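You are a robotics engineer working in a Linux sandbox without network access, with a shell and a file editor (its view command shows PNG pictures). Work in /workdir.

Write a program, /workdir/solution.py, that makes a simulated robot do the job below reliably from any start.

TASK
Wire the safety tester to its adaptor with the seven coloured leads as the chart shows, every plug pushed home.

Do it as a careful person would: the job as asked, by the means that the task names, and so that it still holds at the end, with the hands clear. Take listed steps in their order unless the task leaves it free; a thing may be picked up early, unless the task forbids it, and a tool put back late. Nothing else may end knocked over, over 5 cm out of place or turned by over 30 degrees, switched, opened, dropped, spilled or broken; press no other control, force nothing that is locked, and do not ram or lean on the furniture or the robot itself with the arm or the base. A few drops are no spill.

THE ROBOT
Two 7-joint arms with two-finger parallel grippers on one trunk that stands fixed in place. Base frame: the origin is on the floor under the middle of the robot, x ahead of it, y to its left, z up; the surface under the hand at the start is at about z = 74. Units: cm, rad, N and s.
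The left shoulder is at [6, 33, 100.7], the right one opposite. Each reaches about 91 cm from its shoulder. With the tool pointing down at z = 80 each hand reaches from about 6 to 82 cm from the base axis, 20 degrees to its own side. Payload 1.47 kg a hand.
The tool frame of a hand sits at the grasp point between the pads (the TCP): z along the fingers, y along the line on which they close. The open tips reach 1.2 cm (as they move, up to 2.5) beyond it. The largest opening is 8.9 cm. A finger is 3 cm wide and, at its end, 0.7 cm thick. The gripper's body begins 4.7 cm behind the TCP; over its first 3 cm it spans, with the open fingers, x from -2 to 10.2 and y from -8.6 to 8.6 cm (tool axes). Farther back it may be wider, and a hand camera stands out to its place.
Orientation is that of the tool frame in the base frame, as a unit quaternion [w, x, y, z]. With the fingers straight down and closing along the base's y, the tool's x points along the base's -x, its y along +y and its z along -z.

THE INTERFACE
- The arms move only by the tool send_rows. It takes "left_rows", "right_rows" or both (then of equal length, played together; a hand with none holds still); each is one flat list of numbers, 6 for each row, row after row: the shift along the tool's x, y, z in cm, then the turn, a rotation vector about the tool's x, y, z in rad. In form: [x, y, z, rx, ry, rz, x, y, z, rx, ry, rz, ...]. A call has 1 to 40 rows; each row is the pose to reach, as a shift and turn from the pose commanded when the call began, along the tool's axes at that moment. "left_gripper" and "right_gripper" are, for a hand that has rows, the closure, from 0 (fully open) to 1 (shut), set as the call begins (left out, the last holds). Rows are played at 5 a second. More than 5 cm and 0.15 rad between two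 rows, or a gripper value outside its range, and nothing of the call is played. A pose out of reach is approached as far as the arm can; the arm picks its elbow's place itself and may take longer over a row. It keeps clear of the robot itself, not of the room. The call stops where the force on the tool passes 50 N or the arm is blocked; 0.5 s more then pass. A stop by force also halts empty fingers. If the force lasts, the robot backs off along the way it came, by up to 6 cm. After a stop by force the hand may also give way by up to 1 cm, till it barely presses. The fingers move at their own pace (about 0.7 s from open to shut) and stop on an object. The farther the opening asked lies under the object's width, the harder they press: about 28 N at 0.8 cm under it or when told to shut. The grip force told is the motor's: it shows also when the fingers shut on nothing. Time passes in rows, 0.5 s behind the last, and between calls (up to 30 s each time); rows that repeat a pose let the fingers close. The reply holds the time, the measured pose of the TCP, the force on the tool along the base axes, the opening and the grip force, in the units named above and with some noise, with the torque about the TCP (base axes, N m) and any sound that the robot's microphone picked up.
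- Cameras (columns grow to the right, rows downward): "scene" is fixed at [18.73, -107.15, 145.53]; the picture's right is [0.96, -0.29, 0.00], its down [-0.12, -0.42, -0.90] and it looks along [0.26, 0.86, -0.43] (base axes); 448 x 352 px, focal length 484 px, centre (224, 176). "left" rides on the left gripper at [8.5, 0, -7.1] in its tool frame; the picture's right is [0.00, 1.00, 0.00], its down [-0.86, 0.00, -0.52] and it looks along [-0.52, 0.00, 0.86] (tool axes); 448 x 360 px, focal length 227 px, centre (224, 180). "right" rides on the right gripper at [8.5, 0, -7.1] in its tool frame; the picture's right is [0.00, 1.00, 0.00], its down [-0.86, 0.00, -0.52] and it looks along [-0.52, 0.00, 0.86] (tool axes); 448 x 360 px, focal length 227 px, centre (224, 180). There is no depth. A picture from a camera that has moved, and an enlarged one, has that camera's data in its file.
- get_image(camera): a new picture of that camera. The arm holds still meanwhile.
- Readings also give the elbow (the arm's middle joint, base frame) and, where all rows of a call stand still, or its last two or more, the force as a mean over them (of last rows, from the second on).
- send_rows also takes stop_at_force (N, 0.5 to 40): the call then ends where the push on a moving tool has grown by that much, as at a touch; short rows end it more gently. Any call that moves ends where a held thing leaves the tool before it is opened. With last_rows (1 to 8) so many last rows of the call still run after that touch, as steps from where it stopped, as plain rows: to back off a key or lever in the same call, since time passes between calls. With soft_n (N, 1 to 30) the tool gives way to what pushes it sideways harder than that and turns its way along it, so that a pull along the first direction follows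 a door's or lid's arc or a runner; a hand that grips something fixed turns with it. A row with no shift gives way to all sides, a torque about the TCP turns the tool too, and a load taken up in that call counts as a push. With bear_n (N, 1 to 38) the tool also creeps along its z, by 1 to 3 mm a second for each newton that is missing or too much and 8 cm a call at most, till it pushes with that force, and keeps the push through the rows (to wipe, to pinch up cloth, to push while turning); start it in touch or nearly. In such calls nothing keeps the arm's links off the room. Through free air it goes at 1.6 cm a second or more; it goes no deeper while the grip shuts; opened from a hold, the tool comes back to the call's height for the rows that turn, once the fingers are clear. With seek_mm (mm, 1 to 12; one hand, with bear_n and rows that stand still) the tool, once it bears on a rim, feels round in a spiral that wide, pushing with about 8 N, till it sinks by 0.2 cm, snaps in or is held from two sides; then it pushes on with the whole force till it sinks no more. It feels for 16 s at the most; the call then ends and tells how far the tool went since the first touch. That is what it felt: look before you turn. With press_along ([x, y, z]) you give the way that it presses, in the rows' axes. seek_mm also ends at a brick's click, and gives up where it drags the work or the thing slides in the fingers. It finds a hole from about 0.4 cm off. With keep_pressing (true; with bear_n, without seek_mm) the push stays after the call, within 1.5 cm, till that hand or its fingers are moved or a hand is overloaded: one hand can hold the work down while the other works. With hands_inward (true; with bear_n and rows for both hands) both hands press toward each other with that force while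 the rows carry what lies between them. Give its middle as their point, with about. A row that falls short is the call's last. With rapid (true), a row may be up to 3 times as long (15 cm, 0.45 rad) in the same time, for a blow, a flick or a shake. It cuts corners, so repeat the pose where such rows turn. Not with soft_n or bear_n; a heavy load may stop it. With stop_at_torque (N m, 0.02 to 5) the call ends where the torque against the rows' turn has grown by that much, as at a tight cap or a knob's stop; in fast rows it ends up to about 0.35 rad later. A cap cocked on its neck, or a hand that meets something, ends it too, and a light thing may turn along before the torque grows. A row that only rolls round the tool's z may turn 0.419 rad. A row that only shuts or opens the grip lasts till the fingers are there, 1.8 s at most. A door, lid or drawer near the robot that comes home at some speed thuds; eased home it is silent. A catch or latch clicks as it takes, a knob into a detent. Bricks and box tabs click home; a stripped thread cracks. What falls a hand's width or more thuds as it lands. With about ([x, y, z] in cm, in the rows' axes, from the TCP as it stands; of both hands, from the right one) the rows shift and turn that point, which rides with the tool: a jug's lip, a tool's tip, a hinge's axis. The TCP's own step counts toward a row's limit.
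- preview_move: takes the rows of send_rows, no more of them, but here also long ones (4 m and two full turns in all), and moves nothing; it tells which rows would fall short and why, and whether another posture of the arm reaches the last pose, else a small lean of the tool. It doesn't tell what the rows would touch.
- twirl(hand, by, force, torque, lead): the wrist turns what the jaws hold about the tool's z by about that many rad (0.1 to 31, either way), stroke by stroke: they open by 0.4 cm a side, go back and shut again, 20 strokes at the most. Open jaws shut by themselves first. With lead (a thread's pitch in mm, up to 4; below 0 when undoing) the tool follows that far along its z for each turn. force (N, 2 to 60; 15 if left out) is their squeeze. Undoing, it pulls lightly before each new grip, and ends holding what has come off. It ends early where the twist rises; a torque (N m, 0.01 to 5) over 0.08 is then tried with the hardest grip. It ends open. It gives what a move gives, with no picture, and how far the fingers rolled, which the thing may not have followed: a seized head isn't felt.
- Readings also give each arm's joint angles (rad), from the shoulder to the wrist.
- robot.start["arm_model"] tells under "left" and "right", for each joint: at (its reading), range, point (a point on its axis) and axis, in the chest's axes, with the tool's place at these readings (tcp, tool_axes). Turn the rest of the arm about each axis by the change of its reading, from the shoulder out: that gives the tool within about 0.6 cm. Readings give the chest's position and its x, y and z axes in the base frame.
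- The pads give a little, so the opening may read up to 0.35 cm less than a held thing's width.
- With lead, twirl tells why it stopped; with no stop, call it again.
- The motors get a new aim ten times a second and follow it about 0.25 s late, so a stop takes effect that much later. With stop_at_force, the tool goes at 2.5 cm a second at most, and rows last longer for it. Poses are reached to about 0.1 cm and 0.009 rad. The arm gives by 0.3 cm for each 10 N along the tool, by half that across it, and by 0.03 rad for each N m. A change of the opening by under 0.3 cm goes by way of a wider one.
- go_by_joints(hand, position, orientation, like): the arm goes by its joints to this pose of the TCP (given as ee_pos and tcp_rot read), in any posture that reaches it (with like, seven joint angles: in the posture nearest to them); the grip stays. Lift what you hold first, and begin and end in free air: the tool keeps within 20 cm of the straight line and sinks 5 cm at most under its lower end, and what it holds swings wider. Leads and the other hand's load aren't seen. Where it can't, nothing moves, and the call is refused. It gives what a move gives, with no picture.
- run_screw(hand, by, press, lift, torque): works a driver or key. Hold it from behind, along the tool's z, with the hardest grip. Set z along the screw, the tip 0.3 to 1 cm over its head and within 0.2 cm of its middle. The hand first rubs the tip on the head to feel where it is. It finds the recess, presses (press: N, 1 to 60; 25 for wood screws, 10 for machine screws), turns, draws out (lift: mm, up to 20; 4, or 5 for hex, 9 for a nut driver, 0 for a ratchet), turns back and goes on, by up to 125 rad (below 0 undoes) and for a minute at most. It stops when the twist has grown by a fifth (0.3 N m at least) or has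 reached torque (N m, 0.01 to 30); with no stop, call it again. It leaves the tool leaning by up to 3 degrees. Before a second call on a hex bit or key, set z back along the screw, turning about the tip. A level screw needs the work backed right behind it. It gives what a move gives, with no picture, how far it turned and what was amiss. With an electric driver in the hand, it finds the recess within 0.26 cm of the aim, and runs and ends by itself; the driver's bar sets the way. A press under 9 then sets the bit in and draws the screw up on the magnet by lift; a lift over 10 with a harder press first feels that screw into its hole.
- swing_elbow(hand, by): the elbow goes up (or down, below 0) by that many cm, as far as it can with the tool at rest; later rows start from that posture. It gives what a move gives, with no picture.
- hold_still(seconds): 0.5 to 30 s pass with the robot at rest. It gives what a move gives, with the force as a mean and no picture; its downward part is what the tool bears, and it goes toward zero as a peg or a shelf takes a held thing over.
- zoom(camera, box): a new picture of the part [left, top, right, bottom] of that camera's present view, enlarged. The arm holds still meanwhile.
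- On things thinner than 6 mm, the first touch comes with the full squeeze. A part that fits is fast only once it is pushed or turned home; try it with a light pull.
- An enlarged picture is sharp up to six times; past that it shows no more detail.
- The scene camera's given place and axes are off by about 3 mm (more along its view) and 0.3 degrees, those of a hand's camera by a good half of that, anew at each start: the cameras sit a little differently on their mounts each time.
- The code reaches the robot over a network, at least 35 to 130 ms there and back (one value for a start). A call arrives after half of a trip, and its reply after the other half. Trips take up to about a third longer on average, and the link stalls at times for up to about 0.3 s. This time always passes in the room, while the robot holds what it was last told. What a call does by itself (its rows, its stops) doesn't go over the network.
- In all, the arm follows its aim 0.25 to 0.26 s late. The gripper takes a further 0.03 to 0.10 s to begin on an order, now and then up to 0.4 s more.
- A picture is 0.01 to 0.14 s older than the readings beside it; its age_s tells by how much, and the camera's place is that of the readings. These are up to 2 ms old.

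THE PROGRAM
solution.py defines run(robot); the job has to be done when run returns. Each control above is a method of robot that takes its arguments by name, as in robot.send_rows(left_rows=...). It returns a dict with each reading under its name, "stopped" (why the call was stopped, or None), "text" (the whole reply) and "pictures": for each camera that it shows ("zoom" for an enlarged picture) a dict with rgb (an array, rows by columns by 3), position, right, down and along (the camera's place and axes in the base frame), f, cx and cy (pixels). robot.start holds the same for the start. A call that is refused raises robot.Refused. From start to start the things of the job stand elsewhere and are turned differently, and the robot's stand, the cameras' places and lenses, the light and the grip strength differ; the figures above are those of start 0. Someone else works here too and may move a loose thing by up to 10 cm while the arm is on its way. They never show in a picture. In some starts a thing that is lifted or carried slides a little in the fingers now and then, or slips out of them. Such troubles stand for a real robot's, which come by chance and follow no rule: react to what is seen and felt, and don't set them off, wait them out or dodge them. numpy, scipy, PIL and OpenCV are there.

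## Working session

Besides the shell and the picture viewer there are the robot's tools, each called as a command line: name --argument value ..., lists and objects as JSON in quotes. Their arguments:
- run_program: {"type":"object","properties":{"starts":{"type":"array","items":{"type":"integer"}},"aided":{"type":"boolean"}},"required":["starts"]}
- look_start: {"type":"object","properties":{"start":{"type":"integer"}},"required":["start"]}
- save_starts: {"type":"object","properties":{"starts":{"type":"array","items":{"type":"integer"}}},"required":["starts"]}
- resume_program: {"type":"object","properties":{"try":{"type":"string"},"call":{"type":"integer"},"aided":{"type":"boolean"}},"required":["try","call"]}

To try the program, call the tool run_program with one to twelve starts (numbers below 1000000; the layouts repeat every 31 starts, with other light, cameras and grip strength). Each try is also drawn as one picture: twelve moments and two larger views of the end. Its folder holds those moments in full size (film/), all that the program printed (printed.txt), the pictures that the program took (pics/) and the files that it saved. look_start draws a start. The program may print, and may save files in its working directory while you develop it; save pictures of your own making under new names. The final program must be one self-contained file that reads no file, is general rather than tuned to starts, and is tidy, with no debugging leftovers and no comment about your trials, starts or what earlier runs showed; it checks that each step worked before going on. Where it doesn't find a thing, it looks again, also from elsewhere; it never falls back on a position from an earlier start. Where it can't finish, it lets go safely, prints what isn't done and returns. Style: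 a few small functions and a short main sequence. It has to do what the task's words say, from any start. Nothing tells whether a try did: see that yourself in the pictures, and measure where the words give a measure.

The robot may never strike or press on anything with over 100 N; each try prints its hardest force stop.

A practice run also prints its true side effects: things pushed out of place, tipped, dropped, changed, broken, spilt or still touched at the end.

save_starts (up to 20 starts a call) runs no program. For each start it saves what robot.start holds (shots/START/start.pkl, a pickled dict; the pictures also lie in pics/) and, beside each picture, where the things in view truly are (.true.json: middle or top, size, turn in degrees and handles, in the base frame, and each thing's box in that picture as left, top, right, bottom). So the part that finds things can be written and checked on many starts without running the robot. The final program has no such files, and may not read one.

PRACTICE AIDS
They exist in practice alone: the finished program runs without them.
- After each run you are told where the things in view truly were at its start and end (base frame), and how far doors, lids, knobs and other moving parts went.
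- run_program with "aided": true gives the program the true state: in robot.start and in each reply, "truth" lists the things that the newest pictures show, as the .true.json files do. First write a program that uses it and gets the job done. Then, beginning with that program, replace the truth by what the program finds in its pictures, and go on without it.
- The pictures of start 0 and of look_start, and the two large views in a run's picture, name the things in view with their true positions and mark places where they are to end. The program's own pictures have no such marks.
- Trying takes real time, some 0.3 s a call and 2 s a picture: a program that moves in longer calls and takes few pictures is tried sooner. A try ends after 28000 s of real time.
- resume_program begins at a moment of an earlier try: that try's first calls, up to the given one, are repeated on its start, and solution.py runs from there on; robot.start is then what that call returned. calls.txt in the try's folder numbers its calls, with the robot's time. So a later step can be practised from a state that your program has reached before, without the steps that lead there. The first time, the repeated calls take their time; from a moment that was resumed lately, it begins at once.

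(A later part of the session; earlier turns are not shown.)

View /workdir/tmp/a.png

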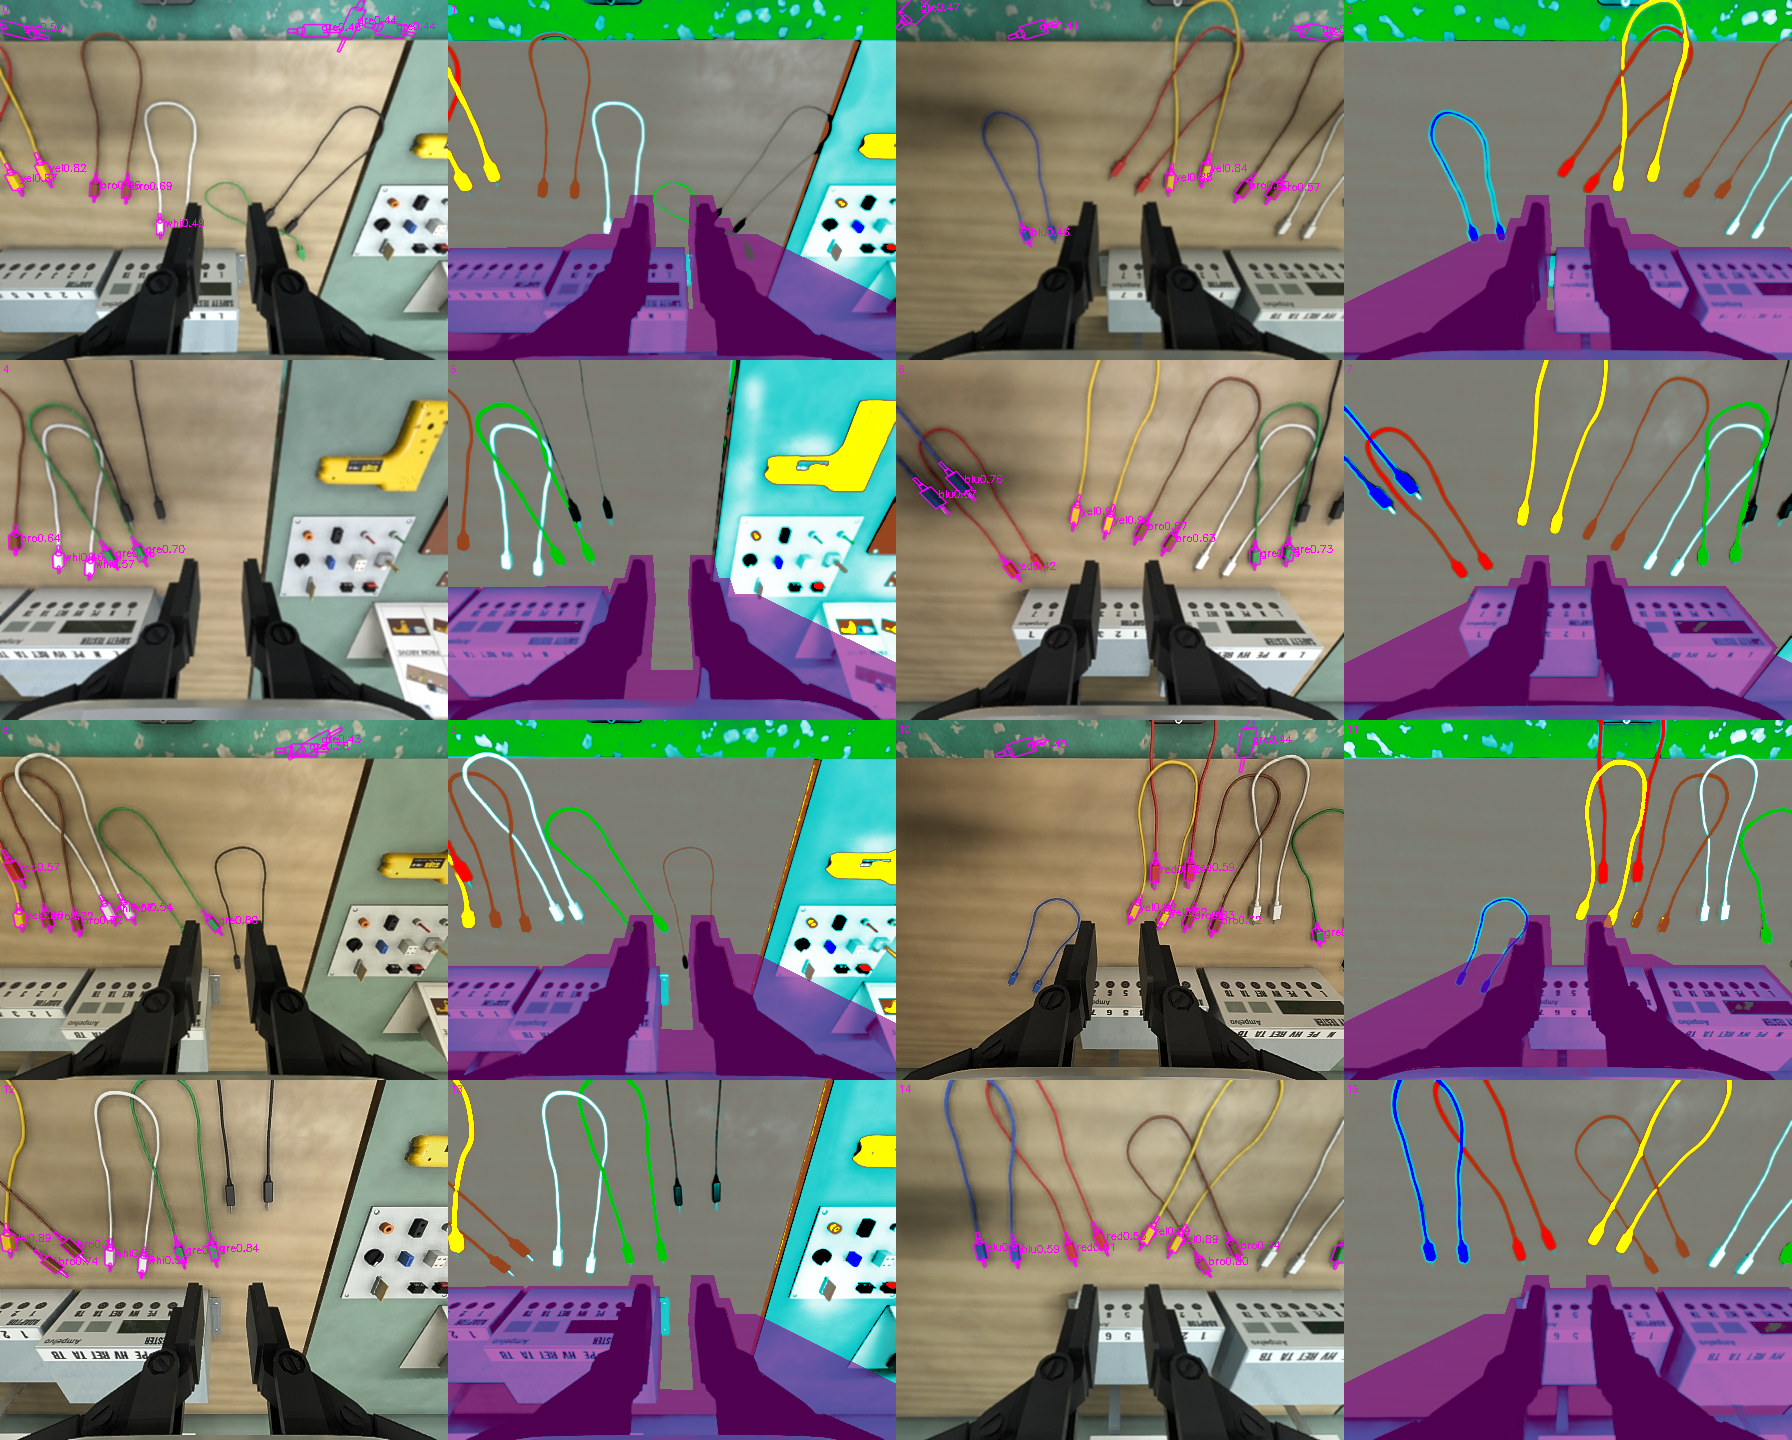

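```bash
cd /workdir; ls; cat src/10_head.py; cat src/20_see.py
```

```text
an_col.py
geo.py
kin.py
lib0.py
off.py
pics
probe_tail.py
runs
shots
solution.py
src
start0
t1.py
tmp
tools_mont.py
"""Wires the safety tester to its adaptor with the seven leads.

The left hand serves the tester, the right hand the adaptor. Lead by lead, both plugs are found
with the hand cameras, picked up, carried over and pushed in until they snap home. A plug beyond
its hand's reach is passed on over the bench, a hemmed-in one is first drawn into the open.
Lengths are in cm and angles in rad; a hand's pose is (x, y, z, yaw, lean).
"""
import cv2
import numpy as np
from scipy.ndimage import distance_transform_edt, map_coordinates, maximum_filter
from scipy.optimize import least_squares
from scipy.spatial.transform import Rotation

# The chart: each lead's socket on the tester (L N PE HV RET TA TB) and on the adaptor (1 to 7).
TESTER = ("L", "N", "PE", "HV", "RET", "TA", "TB")
CHART = {"brown": ("L", 3), "blue": ("N", 1), "green": ("PE", 5), "red": ("HV", 2),
         "black": ("RET", 7), "yellow": ("TA", 4), "white": ("TB", 6)}
HANDS = ("left", "right")
SIDE = {"left": 1, "right": -1}
OTHER = {"left": "right", "right": "left"}

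# The boxes.
BENCH_Z = 74.0
SOCKET_PITCH, SOCKET_RISE, ROW_OFFSET = 2.8, 4.5, 12.0
BOX_HALF_WIDTH = {"left": 11.3, "right": 11.2}
BOX_HEIGHT = {"left": 12.2, "right": 9.0}
BOX_DEPTH = 17.0

# A plug, measured from the middle of its body.
BODY_HALF, PLUG_HALF, PIN = 1.38, 0.6, 1.5

# The lead colours and bare metal, as log ratios of red, green and blue to the bench's wood.
TINTS = {"brown": (-0.19, -0.52, -0.61), "blue": (-1.02, -0.36, 0.47), "green": (-0.78, 0.06, -0.23),
         "red": (0.16, -0.80, -0.64), "black": (-1.01, -0.92, -0.73), "yellow": (0.30, 0.27, -0.68),
         "white": (0.30, 0.42, 0.66), "grey": (-0.28, -0.16, 0.08)}

# The gripper.
FULL_OPENING, FINGER_REACH = 8.9, 2.5
WORK_GAP = 2.4


def heading(yaw):
    return np.array([np.cos(yaw), np.sin(yaw), 0.0])


def turned(yaw, pitch=0.0):
    """Axes that point along yaw, raised at the front by pitch."""
    c, s, p, q = np.cos(yaw), np.sin(yaw), np.cos(pitch), np.sin(pitch)
    return np.array([[c * p, -s, -c * q], [s * p, c, -s * q], [q, 0.0, p]])


def wrap(angle):
    return (angle + np.pi) % (2 * np.pi) - np.pi


def corners(xs, ys, zs):
    return np.array([(x, y, z) for x in xs for y in ys for z in zs], float)


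# ---------------------------------------------------------------- seeing

class View:
    """A hand camera's picture, with the part that the fingers and the boxes leave free."""

    def __init__(self, picture, pose, gap, boxes=()):
        self.rgb = np.asarray(picture["rgb"], np.float32)
        self.origin = np.array(picture["position"], float)
        self.axes = np.array([picture[k] for k in ("right", "down", "along")], float)
        self.focal = picture["f"]
        self.centre = np.array([picture["cx"], picture["cy"]]) - 0.5
        self.clear = np.ones(self.rgb.shape[:2], np.uint8)
        for part in finger_parts(gap):
            self.hide(self.clear, pose[:3] + part @ turned(pose[3], pose[4]).T)
        self.bench = self.clear.copy()
        for box in boxes:
            self.hide(self.bench, box.outline())
        self.tints = None

    def project(self, points):
        local = (np.asarray(points, float) - self.origin) @ self.axes.T
        return self.centre + self.focal * local[..., :2] / np.maximum(local[..., 2:], 1.0)

    def hide(self, mask, points):
        hull = cv2.convexHull(np.round(self.project(points)).astype(np.int32))
        cv2.fillConvexPoly(mask, hull, 0)

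    def sample(self, image, points, outside=0.0):
        u, v = np.moveaxis(self.project(points), -1, 0)
        return map_coordinates(image, [v, u], order=1, cval=outside, output=np.float32)

    def share(self, name):
        """For each pixel, how surely it shows that lead colour, "grey" or "wood"."""
        if self.tints is None:
            self.tints = classify(self.rgb, self.bench)
        return self.tints[name]


def finger_parts(gap):
    """Convex parts of both fingers and their linkage, in the axes of turned()."""
    parts = []
    for side in (1, -1):
        inner = gap / 2 - 0.2
        parts.append(corners((-1.65, 1.65), side * np.array([inner, inner + 1.15]), (-2.65, 2.0)))
        parts.append(corners((-1.6, 1.6), side * np.array([inner, inner + 1.65]), (-0.9, 2.0)))
        parts.append(np.vstack([corners((-1.9, 1.9), side * np.array([inner, inner + 2.4]), (0.4,)),
                                corners((-2.2, 2.0), side * np.array([inner, inner + 6.0]), (4.0,))]))
    return parts + [corners((-2.2, 2.0), (-12, 12), (3.6, 5.0))]


def chroma(log_rgb):
    return log_rgb[..., [0, 2]] - log_rgb[..., [1]]


def classify(rgb, bench):
    """Compares each pixel with the wood around it, which cancels light, exposure and colour cast."""
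    logs = np.log(cv2.GaussianBlur(rgb, (0, 0), 0.6) + 4)
    hue = chroma(logs)
    woody = (np.abs(hue - (0.16, -0.3)) < 0.2).all(-1) & (bench > 0) & (logs[..., 1] > 4.0)
    if woody.sum() > 100:
        woody &= np.linalg.norm(hue - np.median(hue[woody], 0), axis=-1) < 0.09
    weight = woody.astype(np.float32) + 1e-9
    mean = (logs * weight[..., None]).sum((0, 1)) / weight.sum()
    wood = ((cv2.GaussianBlur(logs * weight[..., None], (0, 0), 12) + 0.01 * mean)
            / (cv2.GaussianBlur(weight, (0, 0), 12)[..., None] + 0.01))
    costs = {}
    for name, tint in {**TINTS, "wood": (0, 0, 0)}.items():
        miss = logs - np.minimum(wood + np.float32(tint), np.log(259))
        light = miss.mean(-1)
        shade = {"wood": 0.45, "white": 0.25, "grey": 0.25}.get(name, 0.5)
        spread = 0.075 + 0.14 * np.linalg.norm(chroma(np.array(tint, float)))
        costs[name] = (np.where(light < 0, light / shade, light / 0.25) ** 2
                       + (chroma(miss) ** 2).sum(-1) / spread ** 2)
    least = np.min(list(costs.values()), 0)
    odds = {name: np.exp((least - cost) / 2) for name, cost in costs.items()}
    total = sum(odds.values())
    return {name: (value / total).astype(np.float32) for name, value in odds.items()}


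class Box:
    """The tester or the adaptor, given by the middle and the yaw of its row of sockets."""

    def __init__(self, hand, middle, yaw=0.0):
        self.hand, self.middle, self.yaw = hand, np.array(middle, float), yaw

    def place(self, local):
        return self.middle + np.asarray(local, float) @ turned(self.yaw).T

    def sockets(self):
        return self.place(corners((0,), SOCKET_PITCH * np.arange(3, -4, -1), (0,)))

    def socket(self, colour):
        name, number = CHART[colour]
        return self.sockets()[TESTER.index(name) if self.hand == "left" else number - 1]

    def outline(self):
        half = BOX_HALF_WIDTH[self.hand] + 0.3
        return self.place(corners((-0.2, BOX_DEPTH), (-half, half),
                                  (-SOCKET_RISE, BOX_HEIGHT[self.hand] + 0.3 - SOCKET_RISE)))

    def distance(self, points):
        local = (points - self.middle) @ turned(self.yaw)
        beyond = np.stack([np.abs(local[..., 0] - BOX_DEPTH / 2) - BOX_DEPTH / 2,
                           np.abs(local[..., 1]) - BOX_HALF_WIDTH[self.hand],
                           local[..., 2] + SOCKET_RISE - BOX_HEIGHT[self.hand]], -1)
        return np.linalg.norm(np.maximum(beyond, 0), axis=-1)


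def spot_boxes(views):
    """Rough places of both boxes: where fourteen dark discs stand in line on a light panel."""
    xs, ys = np.arange(44, 82, 0.25), np.arange(-48, 52, 0.2)
    grid = np.stack(np.meshgrid(xs, ys, [BENCH_Z + SOCKET_RISE], indexing="ij"), -1)[:, :, 0]
    discs, seen = 0.0, 1e-3
    for view in views:
        light = np.log(view.rgb.mean(-1) + 10)
        inside = np.max([view.sample(light, grid + (0, *at))
                         for at in ((0.5, 0), (-0.5, 0), (0, 0.5), (0, -0.5))], 0)
        around = np.min([view.sample(light, grid + (0, *at))
                         for at in ((1.4, 0), (-1.4, 0), (0, -1.3))], 0)
        free = view.sample(view.clear, grid)
        discs, seen = discs + free * np.clip(around - inside, -0.1, 0.6), seen + free
    discs = discs / seen
    steps = [round((SIDE[hand] * ROW_OFFSET + k * SOCKET_PITCH) / 0.2) for hand in HANDS for k in range(-3, 4)]
    score = np.mean([np.roll(discs, -step, 1) for step in steps], 0)
    i, j = np.unravel_index(score.argmax(), score.shape)
    if score[i, j] < 0.15:
        return None
    return {hand: Box(hand, grid[i, j] + (0, SIDE[hand] * ROW_OFFSET, 0)) for hand in HANDS}


def measure_box(view, box):
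    """Fits the row of sockets to a close picture; None if the picture doesn't bear it out."""
    grey = view.rgb.mean(-1)
    patch = corners((0,), *[np.arange(-1.2, 1.21, 0.04)] * 2) @ turned(box.yaw).T
    pixels = []
    for socket in box.sockets():
        for _ in range(6):
            level = view.sample(grey, socket + patch)
            dark, light = np.percentile(level, (10, 80))
            weight = np.clip((0.7 * light + 0.3 * dark - level) / (0.4 * (light - dark) + 1), 0, 1)
            weight *= np.linalg.norm(patch, axis=1) < 0.92
            socket = socket + weight @ patch / (weight.sum() + 1e-6)
        pixels.append(view.project(socket))
    fit = least_squares(lambda p: (view.project(Box(box.hand, p[:3], p[3]).sockets()) - pixels).ravel(),
                        [*box.middle, box.yaw])
    error = np.abs(fit.fun).max() * np.linalg.norm(box.middle - view.origin) / view.focal
    if error > 0.12 or np.linalg.norm(fit.x[:3] - box.middle) > 1.5:
        return None
    return Box(box.hand, fit.x[:3], fit.x[3])


class Plug:
    """The middle of a plug's body, the way its pin points and how well a picture bore that out."""

    def __init__(self, colour, at, yaw, match=0.0):
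        self.colour, self.at, self.yaw, self.match = colour, np.array(at, float), wrap(yaw), match


def cone(start, end, first, last):
    ring = np.array([(0, np.cos(a), np.sin(a)) for a in np.arange(8) * np.pi / 4])
    return np.vstack([ring * first + (start, 0, 0), ring * last + (end, 0, 0)])


PLUG_SHAPE = (corners((-BODY_HALF, BODY_HALF), (-0.58, 0.58), (-0.56, 0.56)),
              cone(-BODY_HALF, -2.15, 0.38, 0.27), cone(-2.15, -3.2, 0.19, 0.19))
PIN_SHAPE = cone(BODY_HALF, BODY_HALF + PIN, 0.18, 0.15)


class Patch:
    """A square of a picture, seen as from straight above, on which plug outlines are tried."""
    CELL, SIZE = 0.07, 160

    def __init__(self, view, at, colour, usable):
        self.view, self.at = view, np.array(at, float)
        steps = (np.arange(self.SIZE) - self.SIZE / 2) * self.CELL
        grid = self.at + np.stack(np.meshgrid(steps, steps, [0.0]), -1)[:, :, 0]
        self.seen = view.sample(usable, grid)
        self.body = self.seen * (2 * view.sample(view.share(colour), grid) - 1)
        self.pin = self.seen * (view.sample(view.share("grey"), grid) - np.maximum(self.body, 0))

    def cover(self, parts, at, axes):
        mask = np.zeros((self.SIZE, self.SIZE), np.uint8)
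        for part in parts:
            rays = at + part @ axes.T - self.view.origin
            flat = self.view.origin + rays * (self.at[2] - self.view.origin[2]) / rays[:, 2:] - self.at
            cells = (flat[:, :2] / self.CELL + self.SIZE / 2) * 16
            cv2.fillConvexPoly(mask, cv2.convexHull(cells.astype(np.int32)), 1, shift=4)
        return mask

    def score(self, at, axes):
        body = self.cover(PLUG_SHAPE, at, axes)
        pin = self.cover([PIN_SHAPE], at, axes) > body
        return float((self.body * body).sum() + self.pin[pin].sum()) * self.CELL ** 2

    def match(self, at, axes):
        """Near 1 where the outline is filled with the colour and its flanks are not."""
        body = self.cover(PLUG_SHAPE, at, axes)
        flank = cv2.dilate(body, np.ones((15, 15))) > cv2.dilate(body, np.ones((5, 5)))
        return float(self.body[body > 0].mean() - np.maximum(self.body[flank], 0).mean())


def climb(score, start, steps, rounds=3):
    """Pattern search for the highest score, with the steps halved each round."""
    best, value = np.array(start, float), score(start)
    for halving in range(rounds):
        for _ in range(8):
            before = value
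            for step in np.vstack([np.diag(steps), -np.diag(steps)]) / 2 ** halving:
                tried = score(best + step)
                if tried > value:
                    best, value = best + step, tried
            if value == before:
                break
    return best, value


def fit_plug(view, colour, seed):
    patch = Patch(view, seed, colour, view.bench)

    def score(p):
        return patch.score(np.array([p[0], p[1], seed[2]]), turned(p[2]))

    rough = max((np.array([*seed[:2], yaw]) for yaw in np.arange(16) * np.pi / 8), key=score)
    x, y, yaw = max((climb(score, rough + (0, 0, flip), (0.3, 0.3, 0.16)) for flip in (0, np.pi)),
                    key=lambda found: found[1])[0]
    at = np.array([x, y, seed[2]])
    return Plug(colour, at, yaw, patch.match(at, turned(yaw)))


def level_grid(low, high, z, cell):
    xs, ys = (np.arange(a, b, cell) for a, b in zip(low, high))
    return np.stack(np.meshgrid(xs, ys, [z], indexing="ij"), -1)[:, :, 0]


def find_plugs(view, colour, low, high, z):
    """Plugs of a colour that lie on the bench between two corners, the best match first."""
    grid = level_grid(low, high, z, 0.15)
    tint = cv2.GaussianBlur(view.sample(view.share(colour) * view.bench, grid), (0, 0), 3.2)
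    wood = cv2.blur(view.sample(view.share("wood") * view.bench, grid), (41, 41))
    seeds = np.argwhere((tint == maximum_filter(tint, 11)) & (tint > 0.5) & (wood > 0.2))
    seeds = sorted(seeds, key=lambda seed: -tint[tuple(seed)])[:8]
    return distinct(fit_plug(view, colour, grid[i, j]) for i, j in seeds)


def distinct(plugs):
    kept = []
    for plug in sorted(plugs, key=lambda plug: -plug.match):
        if plug.match > 0.4 and all(np.linalg.norm(plug.at - other.at) > 1.15 for other in kept):
            kept.append(plug)
    return kept
```

```bash
cd /workdir; cat off.py t1.py lib0.py tools_mont.py; cat solution.py; ls runs
```

```text
import json, glob, numpy as np, cv2, time, os
from PIL import Image
from scipy.spatial.transform import Rotation
G={}
for f in sorted(glob.glob('/workdir/src/[0-9]*.py')): exec(compile(open(f).read(),f,'exec'),G)
globals().update({k:v for k,v in G.items() if not k.startswith('__')})
np.set_printoptions(precision=2,suppress=True,linewidth=200)
def loadpic(p):
    d=json.load(open(p.replace('.png','.json'))); d['rgb']=np.array(Image.open(p).convert('RGB')); return d
def poseof(d):
    r,dn,a=[np.array(d[k]) for k in ('right','down','along')]
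    x=-0.8557*dn-0.5175*a; z=-0.5175*dn+0.8557*a
    p=np.array(d['position'])-8.5*x+7.1*z
    return np.array([*p,np.arctan2(-r[0],r[1]),np.arcsin(-x[2])])
def view(p,gap=2.4,boxes=()):
    d=loadpic(p); return View(d,poseof(d),gap,boxes)
PAL={'brown':(150,70,30),'blue':(0,0,255),'green':(0,200,0),'red':(255,0,0),'black':(0,0,0),'yellow':(255,255,0),'white':(255,255,255),'grey':(0,200,200),'wood':(130,120,110)}
def labels(v):
    im=sum(v.share(n)[...,None]*np.array(c) for n,c in PAL.items())
    im[v.bench==0]=im[v.bench==0]*.4+np.array([80,0,80]); return im.clip(0,255).astype(np.uint8)
def draw(v,im,p,s=1,col=(255,0,255),pitch=0):
    for part in (*PLUG_SHAPE,PIN_SHAPE):
        uv=(v.project(p.at+part@turned(p.yaw,pitch).T)+.5)*s-.5
        cv2.polylines(im,[cv2.convexHull((uv*16).astype(np.int32))],True,col,1,cv2.LINE_AA,4)
    uv=v.project(p.at)*s; cv2.putText(im,'%s%.2f'%(p.colour[:3],p.match),(int(uv[0])+6,int(uv[1])),0,.33,(255,0,255))
from off import *
from tools_mont import mont
import pickle
out=[]
for d in sorted(glob.glob('runs/007_*')):
    s=int(d.split('start')[1]); fs=sorted(glob.glob(d+'/pics/0*.png'))[3:]
    t0=time.time(); boxes=spot_boxes([view(f) for f in fs[:2]]); t1=time.time()
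    b2=[measure_box(view(f),boxes[h]) for f,h in zip(fs,HANDS)]
    truth=json.load(open(f'shots/{s%31}/pics/000_left.true.json')); truth=[v for v in truth.values() if isinstance(v,list)][0]
    print(s,boxes['left'].middle,[b and (b.middle,round(b.yaw,3)) for b in b2],'%.1f'%(t1-t0))
    for f in fs[2:4]:
        v=view(f,2.4,boxes.values()); im=v.rgb.astype(np.uint8).copy(); t0=time.time(); errs=[]
        for c in CHART:
            for p in find_plugs(v,c,(26,-62),(80,56),74.6):
                draw(v,im,p)
                tt=[(np.linalg.norm(np.array(e['centre'])-.38*heading(np.deg2rad(e['yaw']+90))-p.at),wrap(p.yaw-np.deg2rad(e['yaw']+90))) for e in truth if e['name']==c+' test plug']
                if tt: errs.append('%s %.1f %.2f m%.2f'%(c[:3],*min(tt),p.match))
        print('   ','%.1fs'%(time.time()-t0),[e for e in errs if float(e.split()[1])>.45 or abs(float(e.split()[2]))>.15],len(errs))
        out+=[im,labels(v)]
mont(out[:16],'tmp/a.png',4,1); mont(out[16:32],'tmp/b.png',4,1); mont(out[32:],'tmp/c.png',4,1)
import time, pickle
import numpy as np
from scipy.spatial.transform import Rotation as Rot
from PIL import Image
DOWN=np.diag([-1.,1,-1])
def tool(yaw=0,lean=0):
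    return Rot.from_euler('z',yaw).as_matrix()@Rot.from_euler('y',-lean).as_matrix()@DOWN
def quatR(q): return Rot.from_quat([q[1],q[2],q[3],q[0]]).as_matrix()
def clo(gap): return float(np.clip(1-gap/8.9,0,1))
class Rig:
    def __init__(s,robot):
        s.r=robot; s.last=robot.start; s.n=0; s.cmd={h:s.pose(h) for h in ('left','right')}
    def pose(s,h): return np.array(s.last[h+'_ee_pos']),quatR(s.last[h+'_tcp_rot'])
    def note(s,r):
        if 'left_ee_pos' in r: s.last=r
        return r
    def rows(s,h,p,R,step=4.,ang=.12,hold=0):
        p0,R0=s.cmd[h]; d=R0.T@(np.array(p)-p0); w=Rot.from_matrix(R0.T@R).as_rotvec()
        n=max(1,int(np.ceil(max(np.linalg.norm(d)/step,np.linalg.norm(w)/ang))))
        return [float(x) for k in list(range(1,n+1))+[n]*hold for x in np.r_[d,w]*k/n]
    def move(s,h,p,R,grip=None,step=4.,hold=0,show=True,**kw):
        a={h+'_rows':s.rows(h,p,R,step,hold=hold)}
        if grip is not None: a[h+'_gripper']=grip
        t=time.time(); r=s.note(s.r.send_rows(**a,**kw))
        q,Q=s.pose(h)
        s.cmd[h]=(q,Q) if r['stopped'] or 'bear_n' in kw else (np.array(p,float),R)
        if show: print('move',h,np.round(p,2),'->',q,'ang',np.round(Rot.from_matrix(Q@R.T).as_rotvec(),3),'F',r[h+'_force'],'gap',r[h+'_finger_gap'],r[h+'_grip_force'],'stop',r['stopped'],'clock',r['clock'],'real %.1f'%(time.time()-t),s.extra(r))
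        return r
    def extra(s,r):
        return [l for l in r['text'].split('\n') if not l.startswith(('left_','right_','clock','chest','left joints','right joints'))]
    def wait(s,h,t=.5):
        r=s.note(s.r.hold_still(seconds=t)); print('wait',r[h+'_ee_pos'],r[h+'_tcp_rot'],'F',r[h+'_force'],r[h+'_wrist_torque'],'gap',r[h+'_finger_gap'],r[h+'_grip_force'],s.extra(r))
    def pic(s,c,box=None,name=None):
        t=time.time()
        r=s.note(s.r.get_image(camera=c) if box is None else s.r.zoom(camera=c,box=box))
        p=r['pictures'][c if box is None else 'zoom']
        print('pic',s.n,c,box,p['rgb'].shape,p['f'],p['cx'],p['cy'],p['position'],'real %.1f'%(time.time()-t))
        pickle.dump(dict(p,last={k:v for k,v in s.last.items() if k!='pictures'}),open(f'p{s.n:03d}.pkl','wb')); s.n+=1
        return p
import sys
from PIL import Image, ImageDraw
def mont(paths, out, cols=3, scale=1.0, labels=None):
    ims=[Image.open(p).convert('RGB') if isinstance(p,str) else Image.fromarray(p) for p in paths]
    ims=[i.resize((int(i.width*scale),int(i.height*scale)),Image.LANCZOS) for i in ims]
    w=max(i.width for i in ims); h=max(i.height for i in ims)
    rows=(len(ims)+cols-1)//cols
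    M=Image.new('RGB',(w*cols,h*rows))
    for k,i in enumerate(ims):
        M.paste(i,((k%cols)*w,(k//cols)*h))
        t=labels[k] if labels else (paths[k][-28:] if isinstance(paths[k],str) else str(k))
        ImageDraw.Draw(M).text(((k%cols)*w+3,(k//cols)*h+3),t,fill=(255,0,255))
    M.save(out)
if __name__=='__main__':
    mont(sys.argv[4:],sys.argv[1],int(sys.argv[2]),float(sys.argv[3]))
import time, pickle
import numpy as np
from scipy.spatial.transform import Rotation as Rot
from PIL import Image
DOWN=np.diag([-1.,1,-1])
def tool(yaw=0,lean=0):
    return Rot.from_euler('z',yaw).as_matrix()@Rot.from_euler('y',-lean).as_matrix()@DOWN
def quatR(q): return Rot.from_quat([q[1],q[2],q[3],q[0]]).as_matrix()
def clo(gap): return float(np.clip(1-gap/8.9,0,1))
class Rig:
    def __init__(s,robot):
        s.r=robot; s.last=robot.start; s.n=0; s.cmd={h:s.pose(h) for h in ('left','right')}
    def pose(s,h): return np.array(s.last[h+'_ee_pos']),quatR(s.last[h+'_tcp_rot'])
    def note(s,r):
        if 'left_ee_pos' in r: s.last=r
        return r
    def rows(s,h,p,R,step=4.,ang=.12,hold=0):
        p0,R0=s.cmd[h]; d=R0.T@(np.array(p)-p0); w=Rot.from_matrix(R0.T@R).as_rotvec()
        n=max(1,int(np.ceil(max(np.linalg.norm(d)/step,np.linalg.norm(w)/ang))))
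        return [float(x) for k in list(range(1,n+1))+[n]*hold for x in np.r_[d,w]*k/n]
    def move(s,h,p,R,grip=None,step=4.,hold=0,show=True,**kw):
        a={h+'_rows':s.rows(h,p,R,step,hold=hold)}
        if grip is not None: a[h+'_gripper']=grip
        t=time.time(); r=s.note(s.r.send_rows(**a,**kw))
        q,Q=s.pose(h)
        s.cmd[h]=(q,Q) if r['stopped'] or 'bear_n' in kw else (np.array(p,float),R)
        if show: print('move',h,np.round(p,2),'->',q,'ang',np.round(Rot.from_matrix(Q@R.T).as_rotvec(),3),'F',r[h+'_force'],'gap',r[h+'_finger_gap'],r[h+'_grip_force'],'stop',r['stopped'],'clock',r['clock'],'real %.1f'%(time.time()-t),s.extra(r))
        return r
    def extra(s,r):
        return [l for l in r['text'].split('\n') if not l.startswith(('left_','right_','clock','chest','left joints','right joints'))]
    def wait(s,h,t=.5):
        r=s.note(s.r.hold_still(seconds=t)); print('wait',r[h+'_ee_pos'],r[h+'_tcp_rot'],'F',r[h+'_force'],r[h+'_wrist_torque'],'gap',r[h+'_finger_gap'],r[h+'_grip_force'],s.extra(r))
    def pic(s,c,box=None,name=None):
        t=time.time()
        r=s.note(s.r.get_image(camera=c) if box is None else s.r.zoom(camera=c,box=box))
        p=r['pictures'][c if box is None else 'zoom']
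        print('pic',s.n,c,box,p['rgb'].shape,p['f'],p['cx'],p['cy'],p['position'],'real %.1f'%(time.time()-t))
        pickle.dump(dict(p,last={k:v for k,v in s.last.items() if k!='pictures'}),open(f'p{s.n:03d}.pkl','wb')); s.n+=1
        return p
def both(g,goals,grip=None):
    rows={h:g.rows(h,*goals[h]) for h in goals}; n=max(len(r) for r in rows.values())//6
    a={}
    for h in goals:
        end=np.array(rows[h][-6:]); a[h+'_rows']=[float(x) for k in range(1,n+1) for x in end*k/n]+list(end)
        if grip is not None: a[h+'_gripper']=grip
    r=g.note(g.r.send_rows(**a))
    for h in goals: g.cmd[h]=(np.array(goals[h][0],float),goals[h][1])
    print([(r[h+'_ee_pos'],r[h+'_elbow']) for h in goals],g.extra(r))
def run(robot):
    g=Rig(robot)
    both(g,{'left':([44,15,94],tool(0,.45)),'right':([44,-15,94],tool(0,.45))},clo(2.4))
    for h in ('left','right'): robot.get_image(camera=h)
    both(g,{'left':([43,21,99],tool(0,0)),'right':([43,-21,99],tool(0,0))})
    for h in ('left','right'): robot.get_image(camera=h)
    both(g,{'left':([56,30,96],tool(0,0)),'right':([56,-30,96],tool(0,0))})
    for h in ('left','right'): robot.get_image(camera=h)
002_start1
004_start0
005_start0
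006_start0
007_start13
007_start16
007_start18
007_start21
007_start25
007_start28
007_start3
007_start4
007_start42
007_start46
007_start7
007_start9
```

View /workdir/start0/pics/000_scene.png

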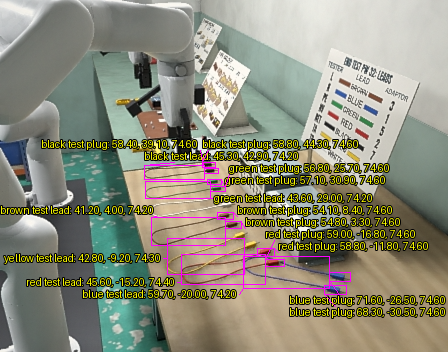

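```bash
cd /workdir; time python3 t1.py
```

```text
13 [70.  12.  78.5] [None, None] 0.2
    0.9s ['gre 51.9 -2.17 m0.50', 'gre 37.4 1.20 m0.46', 'gre 37.4 1.04 m0.44', 'gre 37.8 -0.64 m0.44'] 6
    1.1s ['blu 0.6 0.03 m0.46', 'gre 48.9 1.04 m0.55', 'gre 85.9 1.74 m0.47', 'gre 73.9 1.44 m0.44'] 6
16 [64.5 -2.8 78.5] [(array([64.73, -3.23, 78.18]), np.float64(0.0)), (array([ 64.71, -26.77,  78.42]), np.float64(0.004))] 0.1
    0.7s [] 3
    0.9s [] 7
18 [69.75  6.8  78.5 ] [None, None] 0.1
    0.6s ['gre 27.4 1.03 m0.58', 'gre 28.6 1.50 m0.43'] 6
    0.8s ['gre 54.7 1.32 m0.45', 'gre 35.4 -0.45 m0.44'] 7
21 [59.75  7.   78.5 ] [(array([59.76,  6.99, 78.61]), np.float64(-0.001)), (array([ 59.41, -17.  ,  78.84]), np.float64(-0.001))] 0.1
    0.8s [] 4
    0.8s ['gre 0.6 0.00 m0.55'] 7
25 [64.75 17.2  78.5 ] [(array([65.09, 17.14, 78.24]), np.float64(0.003)), (array([64.27, -7.18, 78.54]), np.float64(0.0))] 0.1
    0.7s ['red 0.5 0.03 m0.51'] 6
    0.6s [] 5
28 [70.   6.8 78.5] [None, None] 0.1
    0.6s ['bro 0.5 -0.04 m0.75', 'gre 27.2 -1.38 m0.58', 'gre 27.4 1.87 m0.54', 'gre 30.0 0.07 m0.52', 'gre 28.6 2.43 m0.41'] 6
    0.6s ['gre 0.5 0.07 m0.73', 'gre 25.7 1.95 m0.54', 'gre 30.3 0.46 m0.45'] 7
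3 [69.5 16.8 78.5] [None, None] 0.1
    0.7s ['gre 41.1 -1.81 m0.55', 'red 0.7 0.00 m0.53'] 5
    1.0s ['gre 37.1 1.48 m0.60'] 5
4 [69.5  7.  78.5] [None, None] 0.1
    0.9s ['gre 35.6 0.34 m0.43', 'gre 31.0 -0.83 m0.43'] 5
    0.9s ['blu 0.1 -3.04 m0.51', 'gre 33.6 1.28 m0.56', 'gre 33.5 1.71 m0.40'] 8
42 [65.  12.2 78.5] [(array([65.14, 12.11, 78.25]), np.float64(0.002)), (array([ 64.68, -11.88,  78.71]), np.float64(-0.001))] 0.1
    0.7s ['bro 0.5 0.02 m0.67'] 5
    0.7s [] 6
46 [69.75 -3.2  78.5 ] [(array([69.77, -3.12, 78.7 ]), np.float64(-0.001)), None] 0.1
    0.8s ['gre 26.2 0.24 m0.56', 'gre 33.2 1.82 m0.44', 'gre 26.1 -1.49 m0.41'] 6
    0.9s ['gre 26.1 1.70 m0.56', 'gre 47.2 -1.64 m0.51', 'gre 51.0 -0.46 m0.51'] 10
7 [54.5 12.2 78.5] [(array([54.68, 12.04, 78.36]), np.float64(0.01)), (array([ 54.45, -12.  ,  78.59]), np.float64(0.005))] 0.1
    0.8s [] 4
    0.7s [] 6
9 [64.75  2.   78.5 ] [(array([64.76,  2.  , 78.38]), np.float64(-0.002)), (array([ 64.71, -21.99,  78.54]), np.float64(0.002))] 0.1
    0.7s [] 3
    0.7s [] 7
real	0m25.509s
user	0m25.121s
sys	0m0.488s
```

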